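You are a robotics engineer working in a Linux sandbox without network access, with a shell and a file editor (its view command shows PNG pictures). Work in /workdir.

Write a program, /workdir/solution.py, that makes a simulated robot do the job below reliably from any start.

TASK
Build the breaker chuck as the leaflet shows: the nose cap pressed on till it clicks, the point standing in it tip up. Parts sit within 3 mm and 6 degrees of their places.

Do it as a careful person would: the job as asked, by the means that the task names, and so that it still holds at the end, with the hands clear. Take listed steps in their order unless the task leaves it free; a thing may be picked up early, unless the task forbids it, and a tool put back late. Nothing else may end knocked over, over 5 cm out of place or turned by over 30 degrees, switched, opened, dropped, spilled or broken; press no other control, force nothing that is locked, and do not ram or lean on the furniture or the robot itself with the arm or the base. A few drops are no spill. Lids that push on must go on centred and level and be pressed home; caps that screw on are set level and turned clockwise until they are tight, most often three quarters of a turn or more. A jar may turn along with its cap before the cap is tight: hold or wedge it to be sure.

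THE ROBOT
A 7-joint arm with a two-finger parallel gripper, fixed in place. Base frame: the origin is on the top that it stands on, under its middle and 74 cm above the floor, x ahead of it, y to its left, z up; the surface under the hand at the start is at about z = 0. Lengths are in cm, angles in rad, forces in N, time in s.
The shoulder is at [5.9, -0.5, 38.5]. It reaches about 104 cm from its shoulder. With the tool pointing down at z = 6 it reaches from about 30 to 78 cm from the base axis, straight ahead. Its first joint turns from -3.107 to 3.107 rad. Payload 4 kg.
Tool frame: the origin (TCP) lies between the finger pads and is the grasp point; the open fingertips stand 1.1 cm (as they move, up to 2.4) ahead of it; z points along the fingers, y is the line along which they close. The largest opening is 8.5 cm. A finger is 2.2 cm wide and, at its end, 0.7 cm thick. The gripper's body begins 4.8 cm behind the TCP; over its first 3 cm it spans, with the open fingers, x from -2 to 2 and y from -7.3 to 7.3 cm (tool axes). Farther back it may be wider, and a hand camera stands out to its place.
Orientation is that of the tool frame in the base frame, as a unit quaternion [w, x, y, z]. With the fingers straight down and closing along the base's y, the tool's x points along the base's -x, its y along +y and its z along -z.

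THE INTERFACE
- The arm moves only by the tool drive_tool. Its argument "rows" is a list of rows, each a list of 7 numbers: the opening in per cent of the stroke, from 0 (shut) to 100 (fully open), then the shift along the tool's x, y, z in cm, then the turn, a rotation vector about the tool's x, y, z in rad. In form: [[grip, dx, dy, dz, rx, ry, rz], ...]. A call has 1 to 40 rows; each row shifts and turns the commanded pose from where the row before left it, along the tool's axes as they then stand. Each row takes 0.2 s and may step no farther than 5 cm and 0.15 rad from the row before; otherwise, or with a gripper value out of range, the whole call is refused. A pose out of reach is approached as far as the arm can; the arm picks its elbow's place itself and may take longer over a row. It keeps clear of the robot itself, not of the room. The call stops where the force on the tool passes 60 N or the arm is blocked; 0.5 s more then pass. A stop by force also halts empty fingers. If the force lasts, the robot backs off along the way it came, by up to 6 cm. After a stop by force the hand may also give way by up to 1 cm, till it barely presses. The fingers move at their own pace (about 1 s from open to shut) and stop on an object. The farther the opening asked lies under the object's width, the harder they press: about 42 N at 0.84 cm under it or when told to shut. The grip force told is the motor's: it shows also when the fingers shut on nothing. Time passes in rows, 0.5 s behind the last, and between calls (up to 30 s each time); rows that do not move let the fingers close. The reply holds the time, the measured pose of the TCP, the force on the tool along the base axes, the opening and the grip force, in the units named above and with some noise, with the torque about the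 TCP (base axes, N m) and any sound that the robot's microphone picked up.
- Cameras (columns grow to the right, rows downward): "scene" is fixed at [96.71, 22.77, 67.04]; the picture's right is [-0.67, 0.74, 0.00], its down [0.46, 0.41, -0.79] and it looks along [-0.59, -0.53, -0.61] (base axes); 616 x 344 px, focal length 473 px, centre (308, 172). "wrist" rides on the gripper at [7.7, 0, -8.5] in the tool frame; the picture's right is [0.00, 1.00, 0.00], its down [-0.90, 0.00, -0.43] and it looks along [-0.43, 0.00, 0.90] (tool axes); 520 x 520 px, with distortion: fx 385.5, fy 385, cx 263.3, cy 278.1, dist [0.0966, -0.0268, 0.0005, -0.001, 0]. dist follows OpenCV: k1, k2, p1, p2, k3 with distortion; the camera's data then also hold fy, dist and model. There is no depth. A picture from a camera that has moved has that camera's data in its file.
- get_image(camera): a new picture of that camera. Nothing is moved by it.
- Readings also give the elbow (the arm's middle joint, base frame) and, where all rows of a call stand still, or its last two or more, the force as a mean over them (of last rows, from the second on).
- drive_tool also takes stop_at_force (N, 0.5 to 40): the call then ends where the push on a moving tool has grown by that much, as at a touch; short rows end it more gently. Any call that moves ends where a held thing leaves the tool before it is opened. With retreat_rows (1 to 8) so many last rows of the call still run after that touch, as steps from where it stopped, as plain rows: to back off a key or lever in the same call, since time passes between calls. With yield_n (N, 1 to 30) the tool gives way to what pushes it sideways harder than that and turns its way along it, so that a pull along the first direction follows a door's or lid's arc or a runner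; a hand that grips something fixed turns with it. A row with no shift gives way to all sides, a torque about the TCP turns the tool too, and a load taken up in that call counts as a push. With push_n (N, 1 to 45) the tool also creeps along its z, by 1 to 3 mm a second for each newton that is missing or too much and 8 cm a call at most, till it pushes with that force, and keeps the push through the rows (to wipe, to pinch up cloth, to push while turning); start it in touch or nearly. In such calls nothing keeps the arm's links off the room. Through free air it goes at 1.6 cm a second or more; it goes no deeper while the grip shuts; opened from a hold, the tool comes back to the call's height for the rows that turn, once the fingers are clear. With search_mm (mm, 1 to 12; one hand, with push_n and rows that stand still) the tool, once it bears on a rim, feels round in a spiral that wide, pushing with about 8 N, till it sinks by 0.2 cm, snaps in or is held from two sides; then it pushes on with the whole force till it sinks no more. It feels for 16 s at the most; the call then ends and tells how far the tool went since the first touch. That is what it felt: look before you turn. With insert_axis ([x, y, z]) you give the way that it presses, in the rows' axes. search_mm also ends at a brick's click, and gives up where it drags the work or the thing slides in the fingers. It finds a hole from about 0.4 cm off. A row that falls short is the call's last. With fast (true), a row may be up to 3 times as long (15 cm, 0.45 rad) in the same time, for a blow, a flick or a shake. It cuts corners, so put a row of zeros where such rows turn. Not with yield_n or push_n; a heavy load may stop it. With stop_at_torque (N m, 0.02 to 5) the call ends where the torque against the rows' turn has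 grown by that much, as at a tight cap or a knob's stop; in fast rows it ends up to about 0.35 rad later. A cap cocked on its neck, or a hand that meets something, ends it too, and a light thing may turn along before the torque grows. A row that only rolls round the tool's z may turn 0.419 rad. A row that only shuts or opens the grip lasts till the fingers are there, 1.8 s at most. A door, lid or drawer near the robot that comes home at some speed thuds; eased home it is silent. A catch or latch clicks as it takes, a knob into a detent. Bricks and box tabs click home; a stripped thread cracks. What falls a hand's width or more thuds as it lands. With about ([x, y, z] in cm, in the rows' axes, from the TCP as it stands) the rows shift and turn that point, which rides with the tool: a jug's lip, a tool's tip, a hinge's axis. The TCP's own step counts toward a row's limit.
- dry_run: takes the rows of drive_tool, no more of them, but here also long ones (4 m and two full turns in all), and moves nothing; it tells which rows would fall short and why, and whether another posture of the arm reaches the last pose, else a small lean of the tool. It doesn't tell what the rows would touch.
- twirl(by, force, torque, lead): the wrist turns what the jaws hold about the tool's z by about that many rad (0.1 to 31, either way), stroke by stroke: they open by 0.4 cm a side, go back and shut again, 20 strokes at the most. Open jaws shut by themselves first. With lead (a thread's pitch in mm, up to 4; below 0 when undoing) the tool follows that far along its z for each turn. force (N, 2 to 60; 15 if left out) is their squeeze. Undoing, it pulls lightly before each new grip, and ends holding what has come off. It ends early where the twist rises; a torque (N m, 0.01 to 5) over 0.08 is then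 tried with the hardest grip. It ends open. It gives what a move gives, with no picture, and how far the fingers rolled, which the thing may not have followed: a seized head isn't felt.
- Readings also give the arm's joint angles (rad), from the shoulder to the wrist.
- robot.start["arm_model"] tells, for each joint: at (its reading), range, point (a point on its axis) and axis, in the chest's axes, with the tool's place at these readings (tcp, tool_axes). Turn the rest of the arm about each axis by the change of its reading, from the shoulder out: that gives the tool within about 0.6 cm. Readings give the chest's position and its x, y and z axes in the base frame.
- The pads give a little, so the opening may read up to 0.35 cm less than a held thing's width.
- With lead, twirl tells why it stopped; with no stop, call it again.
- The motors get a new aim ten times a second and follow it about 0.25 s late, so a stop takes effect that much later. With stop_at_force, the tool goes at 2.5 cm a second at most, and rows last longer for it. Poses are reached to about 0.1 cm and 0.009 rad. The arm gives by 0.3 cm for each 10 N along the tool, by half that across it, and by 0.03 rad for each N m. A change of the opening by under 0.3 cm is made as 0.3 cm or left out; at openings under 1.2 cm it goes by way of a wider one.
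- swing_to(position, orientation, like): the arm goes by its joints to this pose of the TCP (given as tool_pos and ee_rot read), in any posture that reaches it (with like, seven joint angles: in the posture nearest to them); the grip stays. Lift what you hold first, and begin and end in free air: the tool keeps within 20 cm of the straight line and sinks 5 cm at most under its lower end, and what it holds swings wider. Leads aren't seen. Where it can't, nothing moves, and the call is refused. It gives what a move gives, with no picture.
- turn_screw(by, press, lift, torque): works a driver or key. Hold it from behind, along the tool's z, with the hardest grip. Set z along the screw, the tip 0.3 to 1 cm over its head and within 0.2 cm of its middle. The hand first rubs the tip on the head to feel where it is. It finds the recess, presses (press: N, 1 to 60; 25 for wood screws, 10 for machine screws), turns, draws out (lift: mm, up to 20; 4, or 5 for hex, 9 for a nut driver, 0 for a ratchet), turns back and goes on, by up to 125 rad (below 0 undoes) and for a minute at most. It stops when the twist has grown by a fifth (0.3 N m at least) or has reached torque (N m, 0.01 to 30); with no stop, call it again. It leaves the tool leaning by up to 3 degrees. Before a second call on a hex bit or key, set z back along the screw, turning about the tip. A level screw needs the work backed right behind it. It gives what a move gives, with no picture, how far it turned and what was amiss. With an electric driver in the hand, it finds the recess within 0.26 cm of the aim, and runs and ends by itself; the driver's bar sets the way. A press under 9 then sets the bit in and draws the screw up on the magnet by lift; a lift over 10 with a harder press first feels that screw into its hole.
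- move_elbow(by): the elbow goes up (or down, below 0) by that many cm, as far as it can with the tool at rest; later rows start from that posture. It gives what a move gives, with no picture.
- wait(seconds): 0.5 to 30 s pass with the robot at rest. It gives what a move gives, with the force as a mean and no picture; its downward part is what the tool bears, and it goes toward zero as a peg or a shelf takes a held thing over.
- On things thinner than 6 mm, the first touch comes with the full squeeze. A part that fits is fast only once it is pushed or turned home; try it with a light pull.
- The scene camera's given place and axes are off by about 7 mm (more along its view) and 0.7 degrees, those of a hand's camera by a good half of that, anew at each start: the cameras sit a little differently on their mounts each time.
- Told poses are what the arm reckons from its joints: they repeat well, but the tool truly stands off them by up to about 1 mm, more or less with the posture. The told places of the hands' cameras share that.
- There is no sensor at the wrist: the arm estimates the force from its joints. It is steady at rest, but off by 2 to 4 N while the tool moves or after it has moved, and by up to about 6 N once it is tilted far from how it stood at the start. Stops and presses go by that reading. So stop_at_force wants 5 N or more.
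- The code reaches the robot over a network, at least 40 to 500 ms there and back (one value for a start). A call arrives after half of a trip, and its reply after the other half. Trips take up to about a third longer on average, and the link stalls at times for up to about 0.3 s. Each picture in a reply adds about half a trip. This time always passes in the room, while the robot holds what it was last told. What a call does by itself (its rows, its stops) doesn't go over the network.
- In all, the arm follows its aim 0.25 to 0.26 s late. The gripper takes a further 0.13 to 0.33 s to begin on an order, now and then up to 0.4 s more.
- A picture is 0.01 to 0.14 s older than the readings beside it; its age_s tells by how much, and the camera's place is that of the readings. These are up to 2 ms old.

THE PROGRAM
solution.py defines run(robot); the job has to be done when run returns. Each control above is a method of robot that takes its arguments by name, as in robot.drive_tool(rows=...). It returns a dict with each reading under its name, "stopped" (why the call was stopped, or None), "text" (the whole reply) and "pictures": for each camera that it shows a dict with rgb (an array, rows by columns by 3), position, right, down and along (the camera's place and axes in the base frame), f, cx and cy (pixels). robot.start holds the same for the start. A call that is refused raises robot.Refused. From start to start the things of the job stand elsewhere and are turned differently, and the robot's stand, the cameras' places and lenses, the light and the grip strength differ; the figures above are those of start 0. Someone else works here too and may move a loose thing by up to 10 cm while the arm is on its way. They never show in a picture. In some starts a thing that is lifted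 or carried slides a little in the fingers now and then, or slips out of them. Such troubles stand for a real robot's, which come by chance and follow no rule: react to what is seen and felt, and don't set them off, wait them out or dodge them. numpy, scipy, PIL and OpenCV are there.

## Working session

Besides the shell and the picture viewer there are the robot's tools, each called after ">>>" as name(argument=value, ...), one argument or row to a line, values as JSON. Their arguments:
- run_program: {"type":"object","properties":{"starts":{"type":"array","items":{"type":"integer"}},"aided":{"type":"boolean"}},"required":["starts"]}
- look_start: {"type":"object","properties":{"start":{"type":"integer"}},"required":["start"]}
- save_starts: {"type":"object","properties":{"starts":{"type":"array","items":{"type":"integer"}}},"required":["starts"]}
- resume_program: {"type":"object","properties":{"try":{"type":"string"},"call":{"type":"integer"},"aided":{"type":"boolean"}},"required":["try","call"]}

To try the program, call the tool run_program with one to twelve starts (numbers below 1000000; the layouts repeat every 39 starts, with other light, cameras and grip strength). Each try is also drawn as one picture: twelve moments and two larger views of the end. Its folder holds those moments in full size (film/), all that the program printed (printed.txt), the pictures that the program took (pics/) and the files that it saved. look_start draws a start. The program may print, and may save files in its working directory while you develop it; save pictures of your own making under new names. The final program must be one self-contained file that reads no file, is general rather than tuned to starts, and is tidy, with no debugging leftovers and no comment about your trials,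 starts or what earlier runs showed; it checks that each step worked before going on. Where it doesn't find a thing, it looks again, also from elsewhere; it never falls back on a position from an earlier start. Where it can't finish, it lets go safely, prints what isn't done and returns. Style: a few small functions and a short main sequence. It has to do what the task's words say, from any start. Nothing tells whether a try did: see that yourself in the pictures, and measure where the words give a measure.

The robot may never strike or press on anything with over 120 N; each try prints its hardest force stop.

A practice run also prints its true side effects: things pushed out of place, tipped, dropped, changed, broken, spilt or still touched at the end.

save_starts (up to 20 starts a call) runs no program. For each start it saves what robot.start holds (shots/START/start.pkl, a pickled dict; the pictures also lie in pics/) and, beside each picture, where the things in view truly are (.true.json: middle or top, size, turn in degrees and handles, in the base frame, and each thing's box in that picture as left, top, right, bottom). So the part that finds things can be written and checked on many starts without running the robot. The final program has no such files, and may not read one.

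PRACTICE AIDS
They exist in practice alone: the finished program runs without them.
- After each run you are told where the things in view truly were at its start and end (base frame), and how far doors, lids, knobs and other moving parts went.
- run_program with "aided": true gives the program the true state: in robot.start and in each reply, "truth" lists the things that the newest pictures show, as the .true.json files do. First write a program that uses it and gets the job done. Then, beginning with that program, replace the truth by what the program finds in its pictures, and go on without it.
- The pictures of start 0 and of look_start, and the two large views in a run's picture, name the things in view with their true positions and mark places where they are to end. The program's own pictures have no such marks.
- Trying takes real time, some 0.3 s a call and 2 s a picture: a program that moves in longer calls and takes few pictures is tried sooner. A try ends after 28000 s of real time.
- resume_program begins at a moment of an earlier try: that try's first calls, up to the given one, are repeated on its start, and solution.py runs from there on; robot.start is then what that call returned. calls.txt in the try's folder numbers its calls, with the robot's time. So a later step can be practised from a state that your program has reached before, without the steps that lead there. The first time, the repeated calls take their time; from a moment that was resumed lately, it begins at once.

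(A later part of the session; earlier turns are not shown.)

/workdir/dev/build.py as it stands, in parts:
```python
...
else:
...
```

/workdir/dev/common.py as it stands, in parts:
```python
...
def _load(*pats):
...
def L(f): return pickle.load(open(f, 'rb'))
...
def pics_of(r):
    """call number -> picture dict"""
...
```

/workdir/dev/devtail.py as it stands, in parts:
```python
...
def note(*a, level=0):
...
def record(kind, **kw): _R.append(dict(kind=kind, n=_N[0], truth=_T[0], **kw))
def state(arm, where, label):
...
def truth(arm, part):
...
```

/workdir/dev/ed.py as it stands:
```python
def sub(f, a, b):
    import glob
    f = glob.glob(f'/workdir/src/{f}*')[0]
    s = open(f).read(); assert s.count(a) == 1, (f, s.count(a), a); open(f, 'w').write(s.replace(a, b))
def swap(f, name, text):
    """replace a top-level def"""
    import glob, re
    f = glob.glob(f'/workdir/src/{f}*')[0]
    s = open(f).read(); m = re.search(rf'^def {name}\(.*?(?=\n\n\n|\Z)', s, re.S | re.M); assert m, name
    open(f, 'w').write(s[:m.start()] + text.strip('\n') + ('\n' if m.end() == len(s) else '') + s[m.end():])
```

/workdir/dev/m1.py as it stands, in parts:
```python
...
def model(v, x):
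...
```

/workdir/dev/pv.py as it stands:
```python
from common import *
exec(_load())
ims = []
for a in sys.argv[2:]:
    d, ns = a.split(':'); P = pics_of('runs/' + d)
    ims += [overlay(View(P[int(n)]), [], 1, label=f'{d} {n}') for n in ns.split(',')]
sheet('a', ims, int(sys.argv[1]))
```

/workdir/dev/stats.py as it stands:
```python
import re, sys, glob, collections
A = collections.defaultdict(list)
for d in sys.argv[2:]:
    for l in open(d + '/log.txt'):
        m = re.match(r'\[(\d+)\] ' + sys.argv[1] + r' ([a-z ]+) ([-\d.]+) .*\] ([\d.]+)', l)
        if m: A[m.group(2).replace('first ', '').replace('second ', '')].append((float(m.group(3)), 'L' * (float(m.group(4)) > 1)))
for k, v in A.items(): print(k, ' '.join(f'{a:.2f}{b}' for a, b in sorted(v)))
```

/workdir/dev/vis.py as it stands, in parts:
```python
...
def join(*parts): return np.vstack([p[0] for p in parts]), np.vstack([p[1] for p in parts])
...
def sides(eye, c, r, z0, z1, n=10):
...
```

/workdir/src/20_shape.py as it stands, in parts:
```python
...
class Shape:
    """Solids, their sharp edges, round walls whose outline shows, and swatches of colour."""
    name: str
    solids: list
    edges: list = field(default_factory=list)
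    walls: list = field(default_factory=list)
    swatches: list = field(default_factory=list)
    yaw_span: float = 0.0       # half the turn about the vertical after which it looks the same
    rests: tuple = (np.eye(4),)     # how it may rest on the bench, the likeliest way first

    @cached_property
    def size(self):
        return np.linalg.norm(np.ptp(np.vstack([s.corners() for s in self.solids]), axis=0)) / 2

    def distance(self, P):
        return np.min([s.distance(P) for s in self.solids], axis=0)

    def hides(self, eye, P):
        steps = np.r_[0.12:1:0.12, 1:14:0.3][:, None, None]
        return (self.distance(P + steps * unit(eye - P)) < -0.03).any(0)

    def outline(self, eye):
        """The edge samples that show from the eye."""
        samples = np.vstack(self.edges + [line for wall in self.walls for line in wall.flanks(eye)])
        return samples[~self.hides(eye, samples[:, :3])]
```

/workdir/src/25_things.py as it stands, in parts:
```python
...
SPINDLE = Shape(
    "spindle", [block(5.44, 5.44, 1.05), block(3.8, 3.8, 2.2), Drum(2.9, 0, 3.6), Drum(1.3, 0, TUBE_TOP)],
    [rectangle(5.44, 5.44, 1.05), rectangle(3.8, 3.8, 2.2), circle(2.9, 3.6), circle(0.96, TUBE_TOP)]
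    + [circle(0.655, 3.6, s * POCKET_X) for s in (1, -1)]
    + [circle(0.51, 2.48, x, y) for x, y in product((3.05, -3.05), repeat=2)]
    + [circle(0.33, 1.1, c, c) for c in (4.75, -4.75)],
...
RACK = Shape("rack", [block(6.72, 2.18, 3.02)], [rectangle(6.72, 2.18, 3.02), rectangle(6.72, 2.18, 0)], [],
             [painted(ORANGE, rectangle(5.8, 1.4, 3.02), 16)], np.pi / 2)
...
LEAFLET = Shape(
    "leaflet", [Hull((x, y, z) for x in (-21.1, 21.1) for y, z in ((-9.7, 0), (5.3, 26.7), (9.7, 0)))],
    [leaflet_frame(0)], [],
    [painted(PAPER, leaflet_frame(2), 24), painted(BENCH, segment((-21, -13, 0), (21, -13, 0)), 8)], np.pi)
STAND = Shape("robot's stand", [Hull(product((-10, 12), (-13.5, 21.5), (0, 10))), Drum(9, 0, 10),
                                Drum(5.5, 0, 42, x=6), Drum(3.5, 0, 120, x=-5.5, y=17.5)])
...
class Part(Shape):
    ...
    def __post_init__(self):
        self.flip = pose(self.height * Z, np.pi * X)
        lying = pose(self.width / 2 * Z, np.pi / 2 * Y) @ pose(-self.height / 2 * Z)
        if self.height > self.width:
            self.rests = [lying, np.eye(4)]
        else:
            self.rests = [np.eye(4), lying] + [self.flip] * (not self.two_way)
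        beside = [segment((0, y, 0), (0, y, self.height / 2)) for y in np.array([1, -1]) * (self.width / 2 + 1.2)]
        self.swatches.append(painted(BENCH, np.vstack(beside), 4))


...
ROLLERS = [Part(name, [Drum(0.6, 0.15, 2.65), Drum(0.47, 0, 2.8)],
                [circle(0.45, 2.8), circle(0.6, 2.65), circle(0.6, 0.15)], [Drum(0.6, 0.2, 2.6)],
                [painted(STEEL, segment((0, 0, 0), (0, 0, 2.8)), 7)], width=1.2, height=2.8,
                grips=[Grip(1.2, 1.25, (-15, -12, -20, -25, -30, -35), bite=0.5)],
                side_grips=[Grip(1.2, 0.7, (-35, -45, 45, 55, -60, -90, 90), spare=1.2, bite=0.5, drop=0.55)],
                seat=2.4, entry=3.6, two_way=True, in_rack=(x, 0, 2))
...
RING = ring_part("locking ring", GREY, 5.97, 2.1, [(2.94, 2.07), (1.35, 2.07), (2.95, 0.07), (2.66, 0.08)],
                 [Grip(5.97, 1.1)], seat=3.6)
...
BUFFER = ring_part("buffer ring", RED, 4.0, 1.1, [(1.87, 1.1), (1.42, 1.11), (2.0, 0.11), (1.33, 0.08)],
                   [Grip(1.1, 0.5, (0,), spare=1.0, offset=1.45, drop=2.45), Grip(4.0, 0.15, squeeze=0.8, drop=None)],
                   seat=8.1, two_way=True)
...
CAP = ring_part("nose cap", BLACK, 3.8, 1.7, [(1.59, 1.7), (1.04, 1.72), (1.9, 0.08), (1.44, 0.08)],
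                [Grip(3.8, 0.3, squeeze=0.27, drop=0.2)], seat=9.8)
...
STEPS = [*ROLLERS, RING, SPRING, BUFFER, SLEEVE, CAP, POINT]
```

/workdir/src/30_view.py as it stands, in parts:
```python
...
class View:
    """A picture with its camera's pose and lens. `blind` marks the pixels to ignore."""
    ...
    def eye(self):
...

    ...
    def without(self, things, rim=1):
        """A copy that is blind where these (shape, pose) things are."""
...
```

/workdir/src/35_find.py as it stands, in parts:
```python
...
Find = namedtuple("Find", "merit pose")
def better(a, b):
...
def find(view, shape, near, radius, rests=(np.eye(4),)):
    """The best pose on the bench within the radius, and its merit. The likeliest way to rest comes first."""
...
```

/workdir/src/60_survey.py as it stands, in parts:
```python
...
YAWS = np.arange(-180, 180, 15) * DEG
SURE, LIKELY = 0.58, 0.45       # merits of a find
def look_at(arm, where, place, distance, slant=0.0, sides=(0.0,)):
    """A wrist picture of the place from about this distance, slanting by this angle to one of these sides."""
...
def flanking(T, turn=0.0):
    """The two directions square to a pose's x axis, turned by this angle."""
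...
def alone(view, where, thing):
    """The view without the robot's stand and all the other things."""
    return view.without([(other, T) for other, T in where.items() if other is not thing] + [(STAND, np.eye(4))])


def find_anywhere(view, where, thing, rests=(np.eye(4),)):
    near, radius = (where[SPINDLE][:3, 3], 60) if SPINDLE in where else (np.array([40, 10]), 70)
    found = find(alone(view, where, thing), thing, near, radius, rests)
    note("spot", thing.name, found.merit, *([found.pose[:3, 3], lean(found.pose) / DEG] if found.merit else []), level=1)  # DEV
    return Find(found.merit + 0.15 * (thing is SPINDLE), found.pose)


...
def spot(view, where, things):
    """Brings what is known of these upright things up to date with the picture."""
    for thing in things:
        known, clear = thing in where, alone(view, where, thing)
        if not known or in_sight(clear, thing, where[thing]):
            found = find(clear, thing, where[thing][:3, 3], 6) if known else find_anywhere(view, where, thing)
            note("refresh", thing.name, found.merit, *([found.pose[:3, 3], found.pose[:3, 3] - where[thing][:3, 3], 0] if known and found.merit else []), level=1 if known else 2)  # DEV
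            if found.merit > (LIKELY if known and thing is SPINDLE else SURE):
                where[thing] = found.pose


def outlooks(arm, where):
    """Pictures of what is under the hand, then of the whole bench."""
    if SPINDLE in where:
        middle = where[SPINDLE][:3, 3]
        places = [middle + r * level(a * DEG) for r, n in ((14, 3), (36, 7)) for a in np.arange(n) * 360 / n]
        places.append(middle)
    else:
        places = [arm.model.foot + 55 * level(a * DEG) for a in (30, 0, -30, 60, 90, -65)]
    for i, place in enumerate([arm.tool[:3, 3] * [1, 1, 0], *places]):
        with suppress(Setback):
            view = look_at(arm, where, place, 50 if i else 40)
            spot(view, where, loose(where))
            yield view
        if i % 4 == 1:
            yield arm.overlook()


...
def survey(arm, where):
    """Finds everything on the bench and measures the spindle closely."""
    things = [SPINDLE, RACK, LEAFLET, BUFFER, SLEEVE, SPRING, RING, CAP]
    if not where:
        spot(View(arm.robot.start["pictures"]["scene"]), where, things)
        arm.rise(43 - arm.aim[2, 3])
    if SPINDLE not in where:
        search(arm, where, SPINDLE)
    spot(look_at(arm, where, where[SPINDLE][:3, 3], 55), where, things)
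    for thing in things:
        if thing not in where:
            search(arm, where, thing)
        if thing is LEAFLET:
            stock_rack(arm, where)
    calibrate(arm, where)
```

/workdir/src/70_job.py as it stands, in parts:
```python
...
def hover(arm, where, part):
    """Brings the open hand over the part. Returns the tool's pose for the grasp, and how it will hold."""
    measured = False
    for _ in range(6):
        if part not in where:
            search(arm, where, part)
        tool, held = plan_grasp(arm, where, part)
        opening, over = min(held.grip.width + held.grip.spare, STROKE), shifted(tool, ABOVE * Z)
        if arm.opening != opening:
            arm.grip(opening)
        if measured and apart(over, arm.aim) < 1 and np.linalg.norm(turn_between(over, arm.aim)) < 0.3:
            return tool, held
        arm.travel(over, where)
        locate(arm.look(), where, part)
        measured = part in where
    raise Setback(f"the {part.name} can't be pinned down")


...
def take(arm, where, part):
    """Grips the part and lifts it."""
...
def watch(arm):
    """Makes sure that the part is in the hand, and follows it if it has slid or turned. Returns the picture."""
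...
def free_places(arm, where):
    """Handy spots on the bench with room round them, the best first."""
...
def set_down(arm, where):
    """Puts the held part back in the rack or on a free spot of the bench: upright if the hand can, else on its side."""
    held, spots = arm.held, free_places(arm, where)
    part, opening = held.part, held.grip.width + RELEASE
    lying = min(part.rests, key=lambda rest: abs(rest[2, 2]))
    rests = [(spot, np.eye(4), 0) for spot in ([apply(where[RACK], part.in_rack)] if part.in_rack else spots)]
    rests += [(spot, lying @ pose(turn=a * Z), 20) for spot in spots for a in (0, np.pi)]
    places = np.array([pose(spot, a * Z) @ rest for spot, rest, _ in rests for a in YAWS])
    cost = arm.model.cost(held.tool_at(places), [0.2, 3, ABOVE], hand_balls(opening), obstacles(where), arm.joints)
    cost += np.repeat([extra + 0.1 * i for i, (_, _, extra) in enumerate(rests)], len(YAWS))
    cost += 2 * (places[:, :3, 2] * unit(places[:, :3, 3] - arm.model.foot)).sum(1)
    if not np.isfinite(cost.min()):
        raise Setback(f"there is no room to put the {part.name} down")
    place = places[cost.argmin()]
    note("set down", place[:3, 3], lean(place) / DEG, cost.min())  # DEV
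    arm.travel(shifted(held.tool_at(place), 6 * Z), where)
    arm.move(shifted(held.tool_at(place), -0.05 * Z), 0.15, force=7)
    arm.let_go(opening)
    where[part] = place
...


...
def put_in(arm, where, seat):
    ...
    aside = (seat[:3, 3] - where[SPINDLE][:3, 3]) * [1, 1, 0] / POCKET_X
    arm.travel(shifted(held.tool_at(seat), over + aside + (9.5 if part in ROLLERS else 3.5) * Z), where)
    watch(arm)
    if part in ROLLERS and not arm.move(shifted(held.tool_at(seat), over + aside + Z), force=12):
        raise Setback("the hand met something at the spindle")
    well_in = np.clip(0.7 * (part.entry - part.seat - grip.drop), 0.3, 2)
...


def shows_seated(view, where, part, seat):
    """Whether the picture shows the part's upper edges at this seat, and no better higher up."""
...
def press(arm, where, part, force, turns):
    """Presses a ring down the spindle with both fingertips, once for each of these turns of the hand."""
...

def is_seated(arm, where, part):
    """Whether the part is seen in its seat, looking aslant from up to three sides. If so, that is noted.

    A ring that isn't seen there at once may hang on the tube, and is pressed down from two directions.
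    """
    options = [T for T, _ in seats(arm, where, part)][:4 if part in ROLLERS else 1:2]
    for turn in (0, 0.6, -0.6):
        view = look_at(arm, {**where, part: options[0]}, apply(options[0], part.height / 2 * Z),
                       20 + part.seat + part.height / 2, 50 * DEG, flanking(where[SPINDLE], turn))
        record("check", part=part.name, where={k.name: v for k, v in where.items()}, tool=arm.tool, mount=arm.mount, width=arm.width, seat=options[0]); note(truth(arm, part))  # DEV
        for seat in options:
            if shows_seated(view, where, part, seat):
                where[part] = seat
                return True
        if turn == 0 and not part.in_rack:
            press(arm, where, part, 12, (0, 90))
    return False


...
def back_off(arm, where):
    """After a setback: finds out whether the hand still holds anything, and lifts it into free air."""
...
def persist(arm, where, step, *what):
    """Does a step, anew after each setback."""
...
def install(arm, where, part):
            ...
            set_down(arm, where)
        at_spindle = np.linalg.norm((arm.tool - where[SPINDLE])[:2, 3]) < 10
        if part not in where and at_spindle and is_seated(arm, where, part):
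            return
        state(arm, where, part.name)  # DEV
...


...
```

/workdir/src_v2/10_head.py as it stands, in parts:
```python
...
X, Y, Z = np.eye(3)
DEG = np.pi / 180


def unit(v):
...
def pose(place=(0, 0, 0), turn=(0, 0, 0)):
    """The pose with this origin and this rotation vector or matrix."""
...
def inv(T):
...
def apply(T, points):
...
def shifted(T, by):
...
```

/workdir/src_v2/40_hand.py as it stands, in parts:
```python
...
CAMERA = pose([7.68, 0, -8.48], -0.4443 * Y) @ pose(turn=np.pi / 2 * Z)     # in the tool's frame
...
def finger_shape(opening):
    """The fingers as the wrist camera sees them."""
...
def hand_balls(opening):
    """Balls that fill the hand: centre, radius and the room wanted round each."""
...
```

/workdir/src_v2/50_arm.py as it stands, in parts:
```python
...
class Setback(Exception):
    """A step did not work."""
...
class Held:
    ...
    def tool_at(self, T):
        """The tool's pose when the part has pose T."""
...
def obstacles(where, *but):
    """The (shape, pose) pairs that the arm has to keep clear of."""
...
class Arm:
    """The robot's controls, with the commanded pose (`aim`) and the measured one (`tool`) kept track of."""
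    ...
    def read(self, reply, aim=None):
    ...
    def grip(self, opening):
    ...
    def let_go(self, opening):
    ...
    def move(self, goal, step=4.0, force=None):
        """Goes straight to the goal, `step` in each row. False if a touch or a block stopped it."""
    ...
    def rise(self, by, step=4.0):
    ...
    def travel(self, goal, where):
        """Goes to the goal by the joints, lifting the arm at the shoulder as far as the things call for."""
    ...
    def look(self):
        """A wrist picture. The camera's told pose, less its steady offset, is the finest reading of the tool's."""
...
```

```bash
cd /workdir && rm -rf src_v3 && cp -r src src_v3 && python dev/build.py final; grep -n -B7 -A6 "SETBACK" runs/020_start25/log.txt | cut -c1-190; grep "locking ring" runs/020_start25/log.txt | head -8 | cut -c1-150; grep -h "\] press" runs/020_*/log.txt | cut -c1-110; python dev/stats.py close runs/020_*; python - <<'EOF'
import re, glob, collections
A = collections.defaultdict(list)
for f in glob.glob('/workdir/runs/020_*/log.txt'):
    for l in open(f):
        m = re.match(r'\[\d+\] check ([a-z ]+) ([-\d.]+) \[([-\d. ]+)\]', l)
        if m: A[m.group(1)[-12:]].append((float(m.group(2)), float(m.group(3))))
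for k, v in A.items(): print(k, ' '.join(f'{a:.2f}/{b:.2f}' for a, b in sorted(v)[:8]))
EOF
```

```text
1303 lines
67-[62] in hand [0.01 0.   0.  ] -0.04 [0.47 0.47] w 1.2 31.3 TRUE [48.3, 20.2, 5.6] tilt 1 in tool [-0.42 -0.07  2.85] 
68-[62] line up [0.06 0.02 0.03] spindle [0.01 0.01 0.03] aim off [-0.04 -0.03 -0.  ] [-0.3   0.09  0.02]
69-[64] push [ 0.02  0.07 -0.  ] [ 0.4 -0.7  2.1] 1.2 True
70-[67] look [48.3  20.25  3.8 ] [-30. -25.   1.] 0.22
71-[68] travel [55.07 16.35 14.51] cost 0.0 lifts 0.0 0.0 1 q [ 0.16  1.01  0.    1.18 -0.28  1.31 -0.56]
72-[70] TRUE [48.4, 20.2, 3.8] tilt 0 in tool [-2.44 -0.01 12.96]
73-[70] check second locking roller 0.72 [0.23]
74:[70] SETBACK the fingers can't get at the locking ring TRUE [51.7, -18.5, 1.1] tilt 0 in tool [18.97 31.75  5.96]
75-[71] look [49.48 21.87  4.65] [-30. -25.   1.] 0.22
76-[71] travel [56.81 17.64 15.9 ] cost 0.0 lifts 0.0 0.0 1 q [ 0.17  1.03  0.    1.08 -0.28  1.38 -0.6 ]
77-[73] TRUE [51.7, -18.5, 1.1] tilt 0 in tool [18.82 33.74  7.62]
78-[73] check locking ring 0.11 [0.03]
79-[74] travel [49.48 21.87 18.96] cost 0.0 lifts 0.0 0.0 1 q [ 0.46  0.66  0.    1.67  0.    0.81 -1.09]
80-[77] press locking ring 3.29 [-1.6  1.   2.1] 3.12  TRUE [51.7, -18.5, 1.1] tilt 0 in tool [25.52 31.29  6.8 ]
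[0] spot locking ring 0.47 [52.18 33.82  0.  ] 0.0
[4] spot locking ring 0.4 [40.24 26.83  0.  ] 0.0
[10] spot locking ring 0.34 [65.43 37.92  2.98] 90.0
[12] spot locking ring 0.6 [62.79 31.37  2.98] 90.0
[70] SETBACK the fingers can't get at the locking ring TRUE [51.7, -18.5, 1.1] tilt 0 in tool [18.97 31.75  5.96]
[73] check locking ring 0.11 [0.03]
[77] press locking ring 3.29 [-1.6  1.   2.1] 3.12  TRUE [51.7, -18.5, 1.1] tilt 0 in tool [25.52 31.29  6.8 ]
[82] press locking ring 3.31 [ 2.2 -1.4  1.7] 3.12  TRUE [51.7, -18.5, 1.1] tilt 0 in tool [-31.37  25.51   6.79]
[214] press nose cap 9.78 [-3.3 -0.6 18.8] 2.04 snap TRUE [49.5, 24.6, 10.7] tilt 0 in tool [-0.05 -0.1   3.21
[201] press nose cap 9.77 [ 0.1 -1.4  0.6] 2.04 snap TRUE [48.9, 0.1, 10.7] tilt 0 in tool [ 0.04 -0.06  3.2 ]
[206] press nose cap 9.78 [ 1.1 -1.   0.9] 2.04 snap TRUE [48.9, 0.1, 10.7] tilt 0 in tool [-0.07 -0.02  3.21]
[215] press nose cap 9.78 [-0.2 -0.7  1.1] 2.0 snap TRUE [48.9, 0.1, 10.7] tilt 0 in tool [ 0.03 -0.04  3.21]
[147] press buffer ring 8.05 [-0.4 -1.9  7.3] 3.11  TRUE [44.5, 29.7, 8.7] tilt 0 in tool [ 0.04 -0.06  2.81]
[152] press buffer ring 8.06 [-2.2 -1.4  7.6] 3.11  TRUE [44.5, 29.7, 8.7] tilt 0 in tool [-0.01 -0.08  2.82]
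[214] press nose cap 9.78 [-1.2 -1.2 16.8] 2.09 snap TRUE [44.5, 29.6, 10.7] tilt 0 in tool [-0.05 -0.14  3.21
[207] press nose cap 9.77 [-3.1  1.1 19. ] 2.08 snap TRUE [54.5, 24.6, 10.7] tilt 0 in tool [-0.02 -0.12  3.2 
[196] press nose cap 9.79 [-3.7 -3.1 16. ] 2.07 snap TRUE [49.5, 29.6, 10.7] tilt 0 in tool [-0.08 -0.08  3.22
[195] press nose cap 9.78 [-3.8 -1.1 19.5] 2.04 snap TRUE [48.9, 0.1, 10.7] tilt 0 in tool [-0.01 -0.04  3.21]
[190] press nose cap 9.78 [-3.5 -4.3 19.7] 2.08 snap TRUE [44.5, 29.6, 10.7] tilt 0 in tool [ 0.09 -0.11  3.21
[200] press nose cap 9.79 [-2.7 -1.6 20.4] 2.05 snap TRUE [44.5, 19.6, 10.7] tilt 0 in tool [-0.02 -0.2   3.22
[77] press locking ring 3.29 [-1.6  1.   2.1] 3.12  TRUE [51.7, -18.5, 1.1] tilt 0 in tool [25.52 31.29  6.8 ]
[82] press locking ring 3.31 [ 2.2 -1.4  1.7] 3.12  TRUE [51.7, -18.5, 1.1] tilt 0 in tool [-31.37  25.51   6.
[226] press nose cap 9.74 [-5.7 -1.3 17.7] 2.07 snap TRUE [49.6, 21.8, 10.7] tilt 0 in tool [0.15 0.1  3.17]
[194] press nose cap 9.8 [-3.  -0.8 16.7] 2.07 snap TRUE [49.5, 24.6, 10.7] tilt 0 in tool [-0.   -0.07  3.23]
[160] press buffer ring 8.09 [-2. -2.  9.] 3.13  TRUE [54.5, 34.7, 8.6] tilt 0 in tool [-0.14  0.17  2.95]
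[165] press buffer ring 8.1 [-3.2 -1.9  7.4] 3.13  TRUE [54.5, 34.7, 8.7] tilt 0 in tool [-0.15 -0.12  2.86]
[224] press nose cap 9.83 [-4.6 -3.9 15.7] 2.07 snap TRUE [54.5, 34.6, 10.7] tilt 0 in tool [0.03 0.17 3.26]
[198] press nose cap 9.79 [-3.3 -2.5 19.6] 2.08 snap TRUE [44.5, 24.6, 10.7] tilt 0 in tool [-0.01 -0.12  3.22
locking ring 0.64 0.70 0.73 0.73 0.77 0.77 0.78 0.80 0.80 0.82 0.82 0.83
coil spring 0.65 0.67 0.73 0.73 0.77 0.79 0.82 0.83 0.84 0.84 0.84 0.85
buffer ring 0.78 0.83 0.84 0.85 0.86 0.88 0.88 0.90 0.90 0.90 0.91 0.92 0.92 0.94
grip sleeve 0.63 0.69 0.69 0.70 0.72 0.73 0.74 0.75 0.76 0.79 0.79 0.80 0.80
nose cap 0.80 0.80 0.81 0.84 0.85 0.85 0.85 0.86 0.87 0.87 0.91 0.92
cking roller 0.48/0.24 0.58/0.30 0.61/0.21 0.64/0.27 0.65/0.27 0.65/0.37 0.66/0.35 0.66/0.38
locking ring -0.01/-0.01 0.02/0.08 0.11/0.03 0.67/0.35 0.68/0.40 0.69/0.33 0.69/0.39 0.70/0.34
coil spring 0.60/0.25 0.67/0.42 0.72/0.41 0.73/0.38 0.75/0.45 0.77/0.43 0.77/0.43 0.77/0.50
buffer ring -0.04/0.49 0.09/0.70 0.78/0.57 0.79/0.54 0.80/0.53 0.81/0.53 0.81/0.61 0.83/0.53
grip sleeve 0.62/0.37 0.70/0.37 0.71/0.34 0.71/0.39 0.72/0.34 0.72/0.35 0.72/0.39 0.73/0.37
nose cap 0.62/0.71 0.70/0.32 0.70/0.37 0.85/0.56 0.86/0.50 0.87/0.50 0.87/0.65 0.89/0.52
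point 0.71/0.61 0.75/0.67 0.79/0.69 0.79/0.70 0.80/0.70 0.81/0.69 0.81/0.70 0.82/0.68
```

```bash
cd /workdir && sed -n 1,32p runs/020_start25/log.txt | cut -c1-150; python dev/pv.py 3 020_start25:4,10,12
```

```text
[0] spot spindle 0.63 [49.74 22.56  0.  ] 0.0
[0] spot rack 0.83 [64.16 35.64  0.  ] 0.0
[0] spot leaflet 0.88 [75.38  9.45  0.  ] 0.0
[0] spot buffer ring 0.79 [39.72 28.83 -0.  ] 0.0
[0] spot grip sleeve 0.68 [ 42.39 -10.02   0.  ] 0.0
[0] spot coil spring 0.65 [39.69  4.18 -0.  ] 0.0
[0] spot locking ring 0.47 [52.18 33.82  0.  ] 0.0
[0] spot nose cap 0.84 [52.91 33.32 -0.  ] 0.0
[1] look [49.74 22.56  0.  ] [30. 25.  1.] 0.11
[1] travel [47.19 21.09 44.07] cost 0.0 lifts 0.0 0.0 2 q [ 0.45  0.07  0.    1.77 -0.04  0.87  0.09]
[4] refresh spindle 0.8 [49.27 21.65  0.  ] [-0.47 -0.9   0.  ] 0
[4] refresh rack 0.85 [63.68 34.59  0.  ] [-0.48 -1.06  0.  ] 0
[4] refresh buffer ring 0.96 [39.27 28.17  0.  ] [-0.45 -0.66  0.  ] 0
[4] refresh coil spring 0.81 [38.94  3.62  0.  ] [-0.75 -0.57  0.  ] 0
[4] spot locking ring 0.4 [40.24 26.83  0.  ] 0.0
[4] refresh nose cap 0.9 [52.59 32.52 -0.  ] [-0.32 -0.8   0.  ] 0
[4] look [63.68 34.59  6.  ] [135.  -5.   1.] 0.26
[4] travel [55.99 42.28 30.98] cost 0.0 lifts 0.0 0.0 2 q [0.74 0.94 0.   0.68 0.09 1.52 1.61]
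[7] rack ends [0.  0.6] 0.84
[7] look [56.01 42.3   0.  ] [45. 25.  1.] 0.12
[7] travel [53.85 40.14 29.07] cost 0.0 lifts 0.0 0.0 2 q [ 0.67  0.57  0.    1.56 -0.09  0.58  0.18]
[10] refresh buffer ring 0.92 [39.2  27.97  0.  ] [-0.07 -0.2  -0.  ] 0
[10] refresh nose cap 0.85 [52.58 32.42  0.  ] [-0.01 -0.11  0.  ] 0
[10] spot locking ring 0.34 [65.43 37.92  2.98] 90.0
[10] look [63.27 21.65  0.  ] [15. 25.  1.] 0.12
[10] travel [60.39 20.88 39.07] cost 0.0 lifts 0.0 0.0 1 q [ 0.39  0.38  0.    1.53  0.08  0.8  -0.17]
[12] refresh buffer ring 0.94 [39.13 28.32  0.  ] [-0.07  0.35  0.  ] 0
[12] refresh nose cap 0.91 [52.52 32.68  0.  ] [-0.07  0.27 -0.  ] 0
[12] spot locking ring 0.6 [62.79 31.37  2.98] 90.0
[12] look [49.27 21.65  4.  ] [30. 15.  1.] 0.25
[12] travel [49.14 21.58 21.36] cost 0.0 lifts 0.0 0.0 1 q [ 0.45  0.5   0.    1.95 -0.05  0.43  0.11]
[14] calib [49.47 21.61  0.56] 53.63 0.73
```

View /workdir/view/a.png

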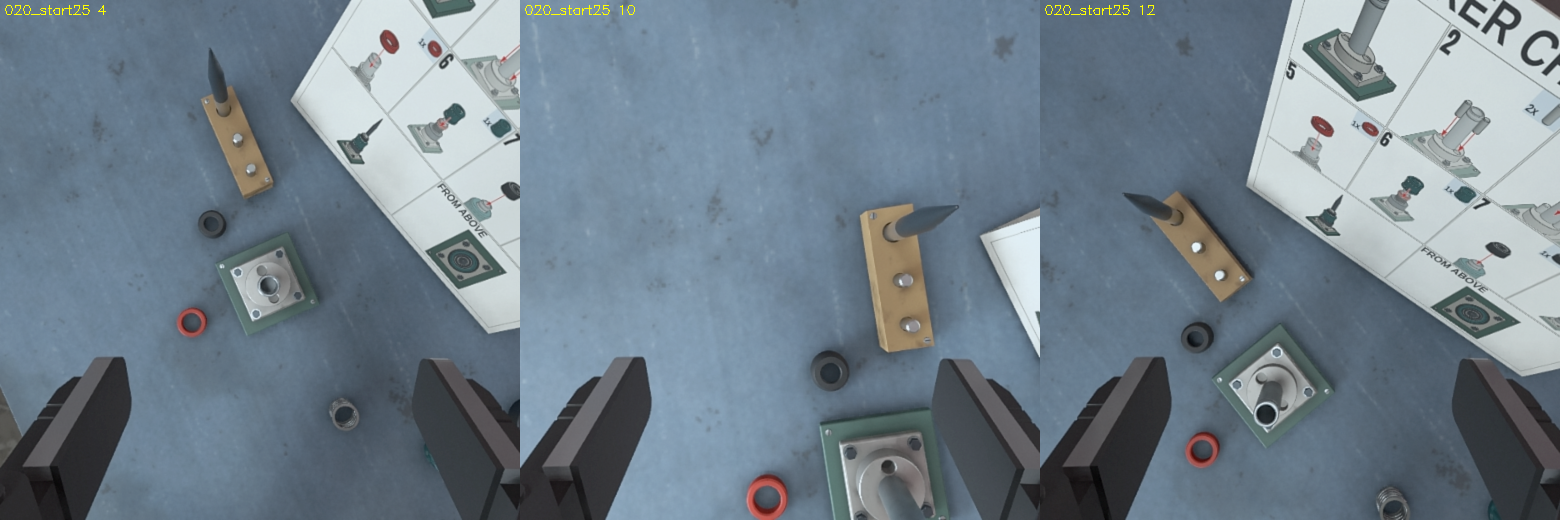

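```bash
cd /workdir && cat dev/v1.py; cat > /tmp/t.py <<'EOF'
import sys; sys.path.insert(0, '/workdir/dev')
from common import *
exec(_load()); note = record = lambda *a, **k: None
things = {t.name: t for t in [SPINDLE, RACK, LEAFLET, *STEPS]}
st = [r for r in L('runs/020_start25/records.pkl') if r['kind'] == 'state'][0]
where = {things[k]: v for k, v in st['where'].items()}; del where[RING]
P = pics_of('runs/020_start25')
for n in (10, 12):
  v = View(P[n]); v = v.without([(finger_shape(8.5), v.camera @ inv(CAMERA))])
  for rim in (1, 2, 3, 4, 5):
    w = v.without(list(where.items()), rim)
    f = find(w, RING, where[SPINDLE][:3, 3], 60, RING.rests); print(n, rim, round(f.merit, 2), f.pose[:3, 3].round(1))
EOF
python /tmp/t.py
```

```text
from common import *
exec(_load()); exec(open('dev/devtail.py').read().split('#EXPERIMENT')[0])
names={SPINDLE:'spindle',RACK:'rack',LEAFLET:'leaflet',SLEEVE:'sleeve',BUFFER:'buffer',RING:'locking ring',CAP:'nose cap',SPRING:'spring'}
for s in range(int(sys.argv[1]),39,2):
    st=L(f'shots/{s}/start.pkl'); tr=json.load(open(glob.glob(f'shots/{s}/pics/*scene*.true.json')[0]))
    tr=tr['things'] if isinstance(tr,dict) else tr
    where={}; t0=time.process_time(); spot(View(st['pictures']['scene']),where,list(names)); out=[]
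    for th,k in names.items():
        t=[t for t in tr if k in t['name']]
        if th in where:
            d=np.linalg.norm(where[th][:2,3]-np.array(t[0].get('centre',t[0].get('middle')))[:2]) if t else 99
            if d>3: out.append(f'BAD {k} {d:.1f}')
        elif t: out.append(f'miss {k}')
    print(s,round(time.process_time()-t0,1),out,flush=True)
10 1 0.47 [44.1 23.9  3. ]
10 2 0.33 [41.4 25.7  0. ]
10 3 0.28 [60.9 31.9  3. ]
10 4 0.29 [42.8 24.3 -0. ]
10 5 0.31 [57.9 28.2  3. ]
12 1 0.39 [40.5 27.1  0. ]
12 2 0.29 [41.5 28.6 -0. ]
12 3 0.32 [41.5 27.7  3. ]
12 4 0.34 [47.8 -0.8  3. ]
12 5 0.37 [44.9 -5.   3. ]
```

```bash
cd /workdir && cat > /tmp/e.py <<'EOF'
exec(open('/workdir/dev/ed.py').read())
sub('60', '''    return view.without([(other, T) for other, T in where.items() if other is not thing] + [(STAND, np.eye(4))])
''', '''    return view.without([(other, T) for other, T in where.items() if other is not thing] + [(STAND, np.eye(4))], 2)
''')
sub('60', "        places.append(middle)\n", "")
swap('60', 'search', '''
def search(arm, where, thing, rests=UPRIGHT):
    """Looks from place to place until the thing is found and noted. False if it isn't."""
    found = Find(0.0, None)
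    for view in outlooks(arm, where):
        found = better(found, find_anywhere(view, where, thing, rests))
        if found.merit > SURE:
            break
    if found.merit > LIKELY:
        where[thing] = found.pose
    return thing in where
''')
sub('60', "def find_anywhere(view, where, thing, rests=(np.eye(4),)):", "def find_anywhere(view, where, thing, rests=UPRIGHT):")
sub('35', "rests=(np.eye(4),)):", "rests=UPRIGHT):")
sub('20', "    rests: tuple = (np.eye(4),)     # how it may rest on the bench, the likeliest way first\n", "")
sub('10', "DEG = np.pi / 180\n", "DEG = np.pi / 180\nUPRIGHT = (np.eye(4),)\n")
sub('25', "        if self.height > self.width:\n", "        # how it may rest on the bench, the likeliest way first\n        if self.height > self.width:\n")
sub('60', '''    if SPINDLE not in where:
        search(arm, where, SPINDLE)
    spot(look_at(arm, where, where[SPINDLE][:3, 3], 55), where, things)
    for thing in things:
        if thing not in where:
            search(arm, where, thing)
''', '''    for thing in things:
        if thing not in where and not search(arm, where, thing):
            raise Setback(f"the {thing.name} is nowhere to be seen")
        if thing is SPINDLE:
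            spot(look_at(arm, where, where[SPINDLE][:3, 3], 55), where, things)
''')
sub('70', '''        if part not in where:
            search(arm, where, part)
''', '''        if part not in where and not search(arm, where, part, part.rests):
            # the next try looks at the one place that the search leaves out
            where[part] = where[RACK] @ pose(part.in_rack) if part.in_rack else where[SPINDLE] @ pose(part.seat * Z)
            raise Setback(f"the {part.name} is nowhere to be seen")
''')
sub('70', '''(9.5 if part in ROLLERS else 3.5) * Z), where)
    watch(arm)
''', '''(9.5 if part in ROLLERS else 3.5) * Z), where)
    watch(arm)
    where[part] = seat
''')
swap('70', 'is_seated', '''
def is_seated(arm, where, part):
    """Whether the part is seen in its seat, looking aslant from up to three sides. If not, it counts as lost.

    A ring that isn't seen there at once may hang on the tube, and is pressed down from two directions.
    """
    for turn in (0, 0.6, -0.6):
        view = look_at(arm, where, apply(where[part], part.height / 2 * Z), 20 + part.seat + part.height / 2,
                       50 * DEG, flanking(where[SPINDLE], turn))
        record("check", part=part.name, where={k.name: v for k, v in where.items()}, tool=arm.tool, mount=arm.mount, width=arm.width, seat=where[part]); note(truth(arm, part))  # DEV
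        if shows_seated(view, where, part, where[part]):
            return True
        if turn == 0 and not part.in_rack:
            press(arm, where, part, 12, (0, 90))
    del where[part]
    return False
''')
sub('70', '''        at_spindle = np.linalg.norm((arm.tool - where[SPINDLE])[:2, 3]) < 10
        if part not in where and at_spindle and is_seated(arm, where, part):
''', '''        at_spindle = part in where and np.linalg.norm((where[part] - where[SPINDLE])[:2, 3]) < 3
        if at_spindle and is_seated(arm, where, part):
''')
EOF
python /tmp/e.py; cat dev/x1.py dev/x2.py; grep -n "hidden = " src/70_job.py
```

```text
ECHO = True
def tr(arm, part, label):
    arm.look(); note(label, 'w', arm.width, arm.reply['grip_force'], 'F', arm.force, truth(arm, part))
def run(robot):
    arm, where, st = resumed(robot); part = BUFFER
    note([(t['name'], t['centre']) for t in st['truth'] if 'spindle' in t['name']], where[SPINDLE][:3, 3])
    tool, hold = plan_grasp(arm, where, part)
    arm.travel(shifted(tool, ABOVE * Z), where); locate(arm, where, part, arm.look())
    yaw = heading(where[part][:3, 3]); W = 1.25; low = .5
    G = lambda a: pose((low + fingertip(W)) * Z) @ tool_turn(a, 0) @ pose([0, 2 - W / 2, 0])
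    tool = where[part] @ G(yaw - heading(where[part][:3, 0])); hold = inv(G(0))
    arm.grip(W + .9); arm.travel(shifted(tool, 5 * Z), where); tr(arm, part, 'above')
    arm.move(shifted(tool, 1 * Z), .5); arm.move(tool, .2, force=7); tr(arm, part, 'at')
    for w in (1.5, 1.1, .4):
        arm.grip(w); tr(arm, part, f'grip {w}')
    arm.rise(3, .6); arm.rise(5); tr(arm, part, 'lifted'); del where[part]
    seat = where[SPINDLE] @ pose(part.seat * Z, (heading(where[SPINDLE][:3, 3]) - heading(where[SPINDLE][:3, 0])) * Z)
    arm.travel(shifted(seat @ inv(hold), 7 * Z), where, load_balls(part, hold))
    arm.move(shifted(seat @ inv(hold), 3.5 * Z)); view = arm.look()
    T = fit(view, part, arm.tool @ hold, [.2, .3, .1, .05, .05, 0]); note('fit', (inv(hold) @ inv(arm.tool) @ T)[:3, 3], lean(T) / DEG, edge_match(view, part, T), truth(arm, part))
    hold = inv(arm.tool) @ T
    tool = seat @ inv(hold)
    arm.move(shifted(tool, 3.3 * Z), .2); tr(arm, part, 'hover')
    arm.move(shifted(tool, 2.0 * Z), .1, force=6); tr(arm, part, f'in {arm.tool[2, 3] - tool[2, 3] + part.seat:.2f}')
    arm.grip(W + .6); tr(arm, part, 'open'); arm.rise(4); tr(arm, part, 'out')
def run(robot):
    arm, where = Arm(robot), {}
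    survey(arm, where); state(arm, where, 'surveyed')
    rng = np.random.default_rng(int(abs(robot.start['tool_pos'][0]) * 1000 + robot.start['pictures']['wrist']['rgb'].mean() * 100))
    spots = []
    for part in [*ROLLERS, POINT, RING, SLEEVE, CAP, SPRING]:
        try:
            flip = part in (RING, SLEEVE, CAP, SPRING)
            if flip: part.grips = [replace(part.grips[0], tilts=(60, 52))]
            grip, hold = take(arm, where, part)
            S = np.array([arm.model.foot + r * level(a * DEG) for r in (42, 48, 54, 60, 66) for a in range(-90, 91, 5)])
            room = np.min([shape.distance(apply(inv(T), S + Z)) for shape, T in obstacles(where, part)] + [np.linalg.norm(S - s, axis=1) - 4 for s in spots], 0)
            far = np.linalg.norm(S - where[SPINDLE][:3, 3], axis=1)
            p = S[np.argmin(far + 8 * np.maximum(9 - room, 0) + 6 * rng.random(len(S)))]; spots.append(p)
            ang = (100 if part is SPRING else 150) * DEG if flip else 30 * DEG
            places = np.array([pose(p + h * Z, a * Z) @ pose(turn=ang * Y) for a in YAWS for h in (5, 8, 11)])
            cost = arm.model.cost(places @ inv(hold), [0, 4], hand_balls(grip.width + 2), obstacles(where)) + places[:, 2, 3]
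            if not np.isfinite(cost.min()):
                places = np.array([pose(p + h * Z, a * Z) @ pose(turn=125 * DEG * Y) for a in YAWS for h in (5, 8, 11)])
                cost = arm.model.cost(places @ inv(hold), [0, 4], hand_balls(grip.width + 2), obstacles(where)) + places[:, 2, 3]
            arm.travel(places[cost.argmin()] @ inv(hold), where, load_balls(part, hold))
            arm.grip(8.5); arm.rise(6)
            for d, yaw, tilt in ((32, None, 25), (17, None, 30), (17, 2, 10)):
                view = look_at(arm, where, p, d, yaw, tilt * DEG)
                record('fallen', part=part.name, where={k.name: v for k, v in where.items()}, tool=arm.tool, mount=arm.mount, width=arm.width)
            note(part.name, truth(arm, part), level=-1)
        except Setback as why:
            note('SETBACK', why, level=-1); arm.grip(8.5); arm.rise(6)
    for p in spots[:4]:
        with suppress(Setback):
            look_at(arm, where, p, 45); record('fallen', part='all', where={k.name: v for k, v in where.items()}, tool=arm.tool, mount=arm.mount, width=arm.width)
213:        hidden = [(held.part, arm.tool @ held.pose)] + [(part, where[part]) for part in STEPS if part in where]
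```

```bash
cd /workdir && cat > /tmp/e.py <<'EOF'
exec(open('/workdir/dev/ed.py').read())
sub('70', '''        hidden = [(held.part, arm.tool @ held.pose)] + [(part, where[part]) for part in STEPS if part in where]
''', '''        hidden = [(part, T) for part, T in {**where, held.part: arm.tool @ held.pose}.items() if part in STEPS]
''')
sub('70', '''    held, spots = arm.held, free_places(arm, where)
''', '''    where.pop(arm.held.part, None)
    held, spots = arm.held, free_places(arm, where)
''')
EOF
python /tmp/e.py; cat > dev/x5.py <<'EOF'
MODES = {}
def run(robot):
    arm, where = Arm(robot), {}
    persist(arm, where, survey); state(arm, where, 'surveyed')
    rng = np.random.default_rng(int(abs(robot.start['tool_pos'][0]) * 1000 + robot.start['pictures']['wrist']['rgb'].mean() * 100))
    for part in STEPS:
        arm.heard = ''
        mode = 'natural' if part.in_rack else rng.choice(['none', 'lying', 'flip'], p=[.4, .4, .2])
        if part.two_way and mode == 'flip': mode = 'lying'
        if part is BUFFER: mode = rng.choice(['none', 'natural'])
        grips = part.grips
        try:
            if mode == 'natural':
                take(arm, where, part)
                way = unit((where[SPINDLE] - arm.tool)[:3, 3] * [1, 1, 0])
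                arm.move(shifted(arm.aim, way * rng.uniform(4, 8) + rng.uniform(0, 3) * Z))
            elif mode != 'none':
                part.grips = [replace(grips[0], tilts=(60, 52))]
                take(arm, where, part); held = arm.held
                p = free_places(arm, where)[rng.integers(6)]
                for ang in ((90,) if mode == 'lying' else (150, 135, 125)):
                    places = np.array([pose(p + h * Z, a * Z) @ pose(turn=ang * DEG * Y) for a in YAWS for h in (3.4, 5, 8, 11)])
                    cost = arm.model.cost(held.tool_at(places), [0, 4], hand_balls(held.grip.width + 2), obstacles(where)) + places[:, 2, 3]
                    if np.isfinite(cost.min()): break
                arm.travel(held.tool_at(places[cost.argmin()]), where)
            if mode != 'none':
                arm.let_go(arm.held.grip.width + 2); arm.rise(5); arm.look()
                note('DROPPED', part.name, mode, truth(arm, part)[:34], level=-1)
        except Setback as why:
            note('test setback', why, level=-1); back_off(arm, where)
        part.grips = grips
        state(arm, where, 'dropped ' + part.name)
        try:
            persist(arm, where, install, part)
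            if part is CAP: persist(arm, where, press_cap)
        except Setback as why:
            note('FAILED', why, level=-1)
            if arm.held: set_down(arm, where)
            if part not in ROLLERS: break
            where.pop(part, None)
EOF
python dev/build.py dev/x5.py
```

```text
1416 lines
```

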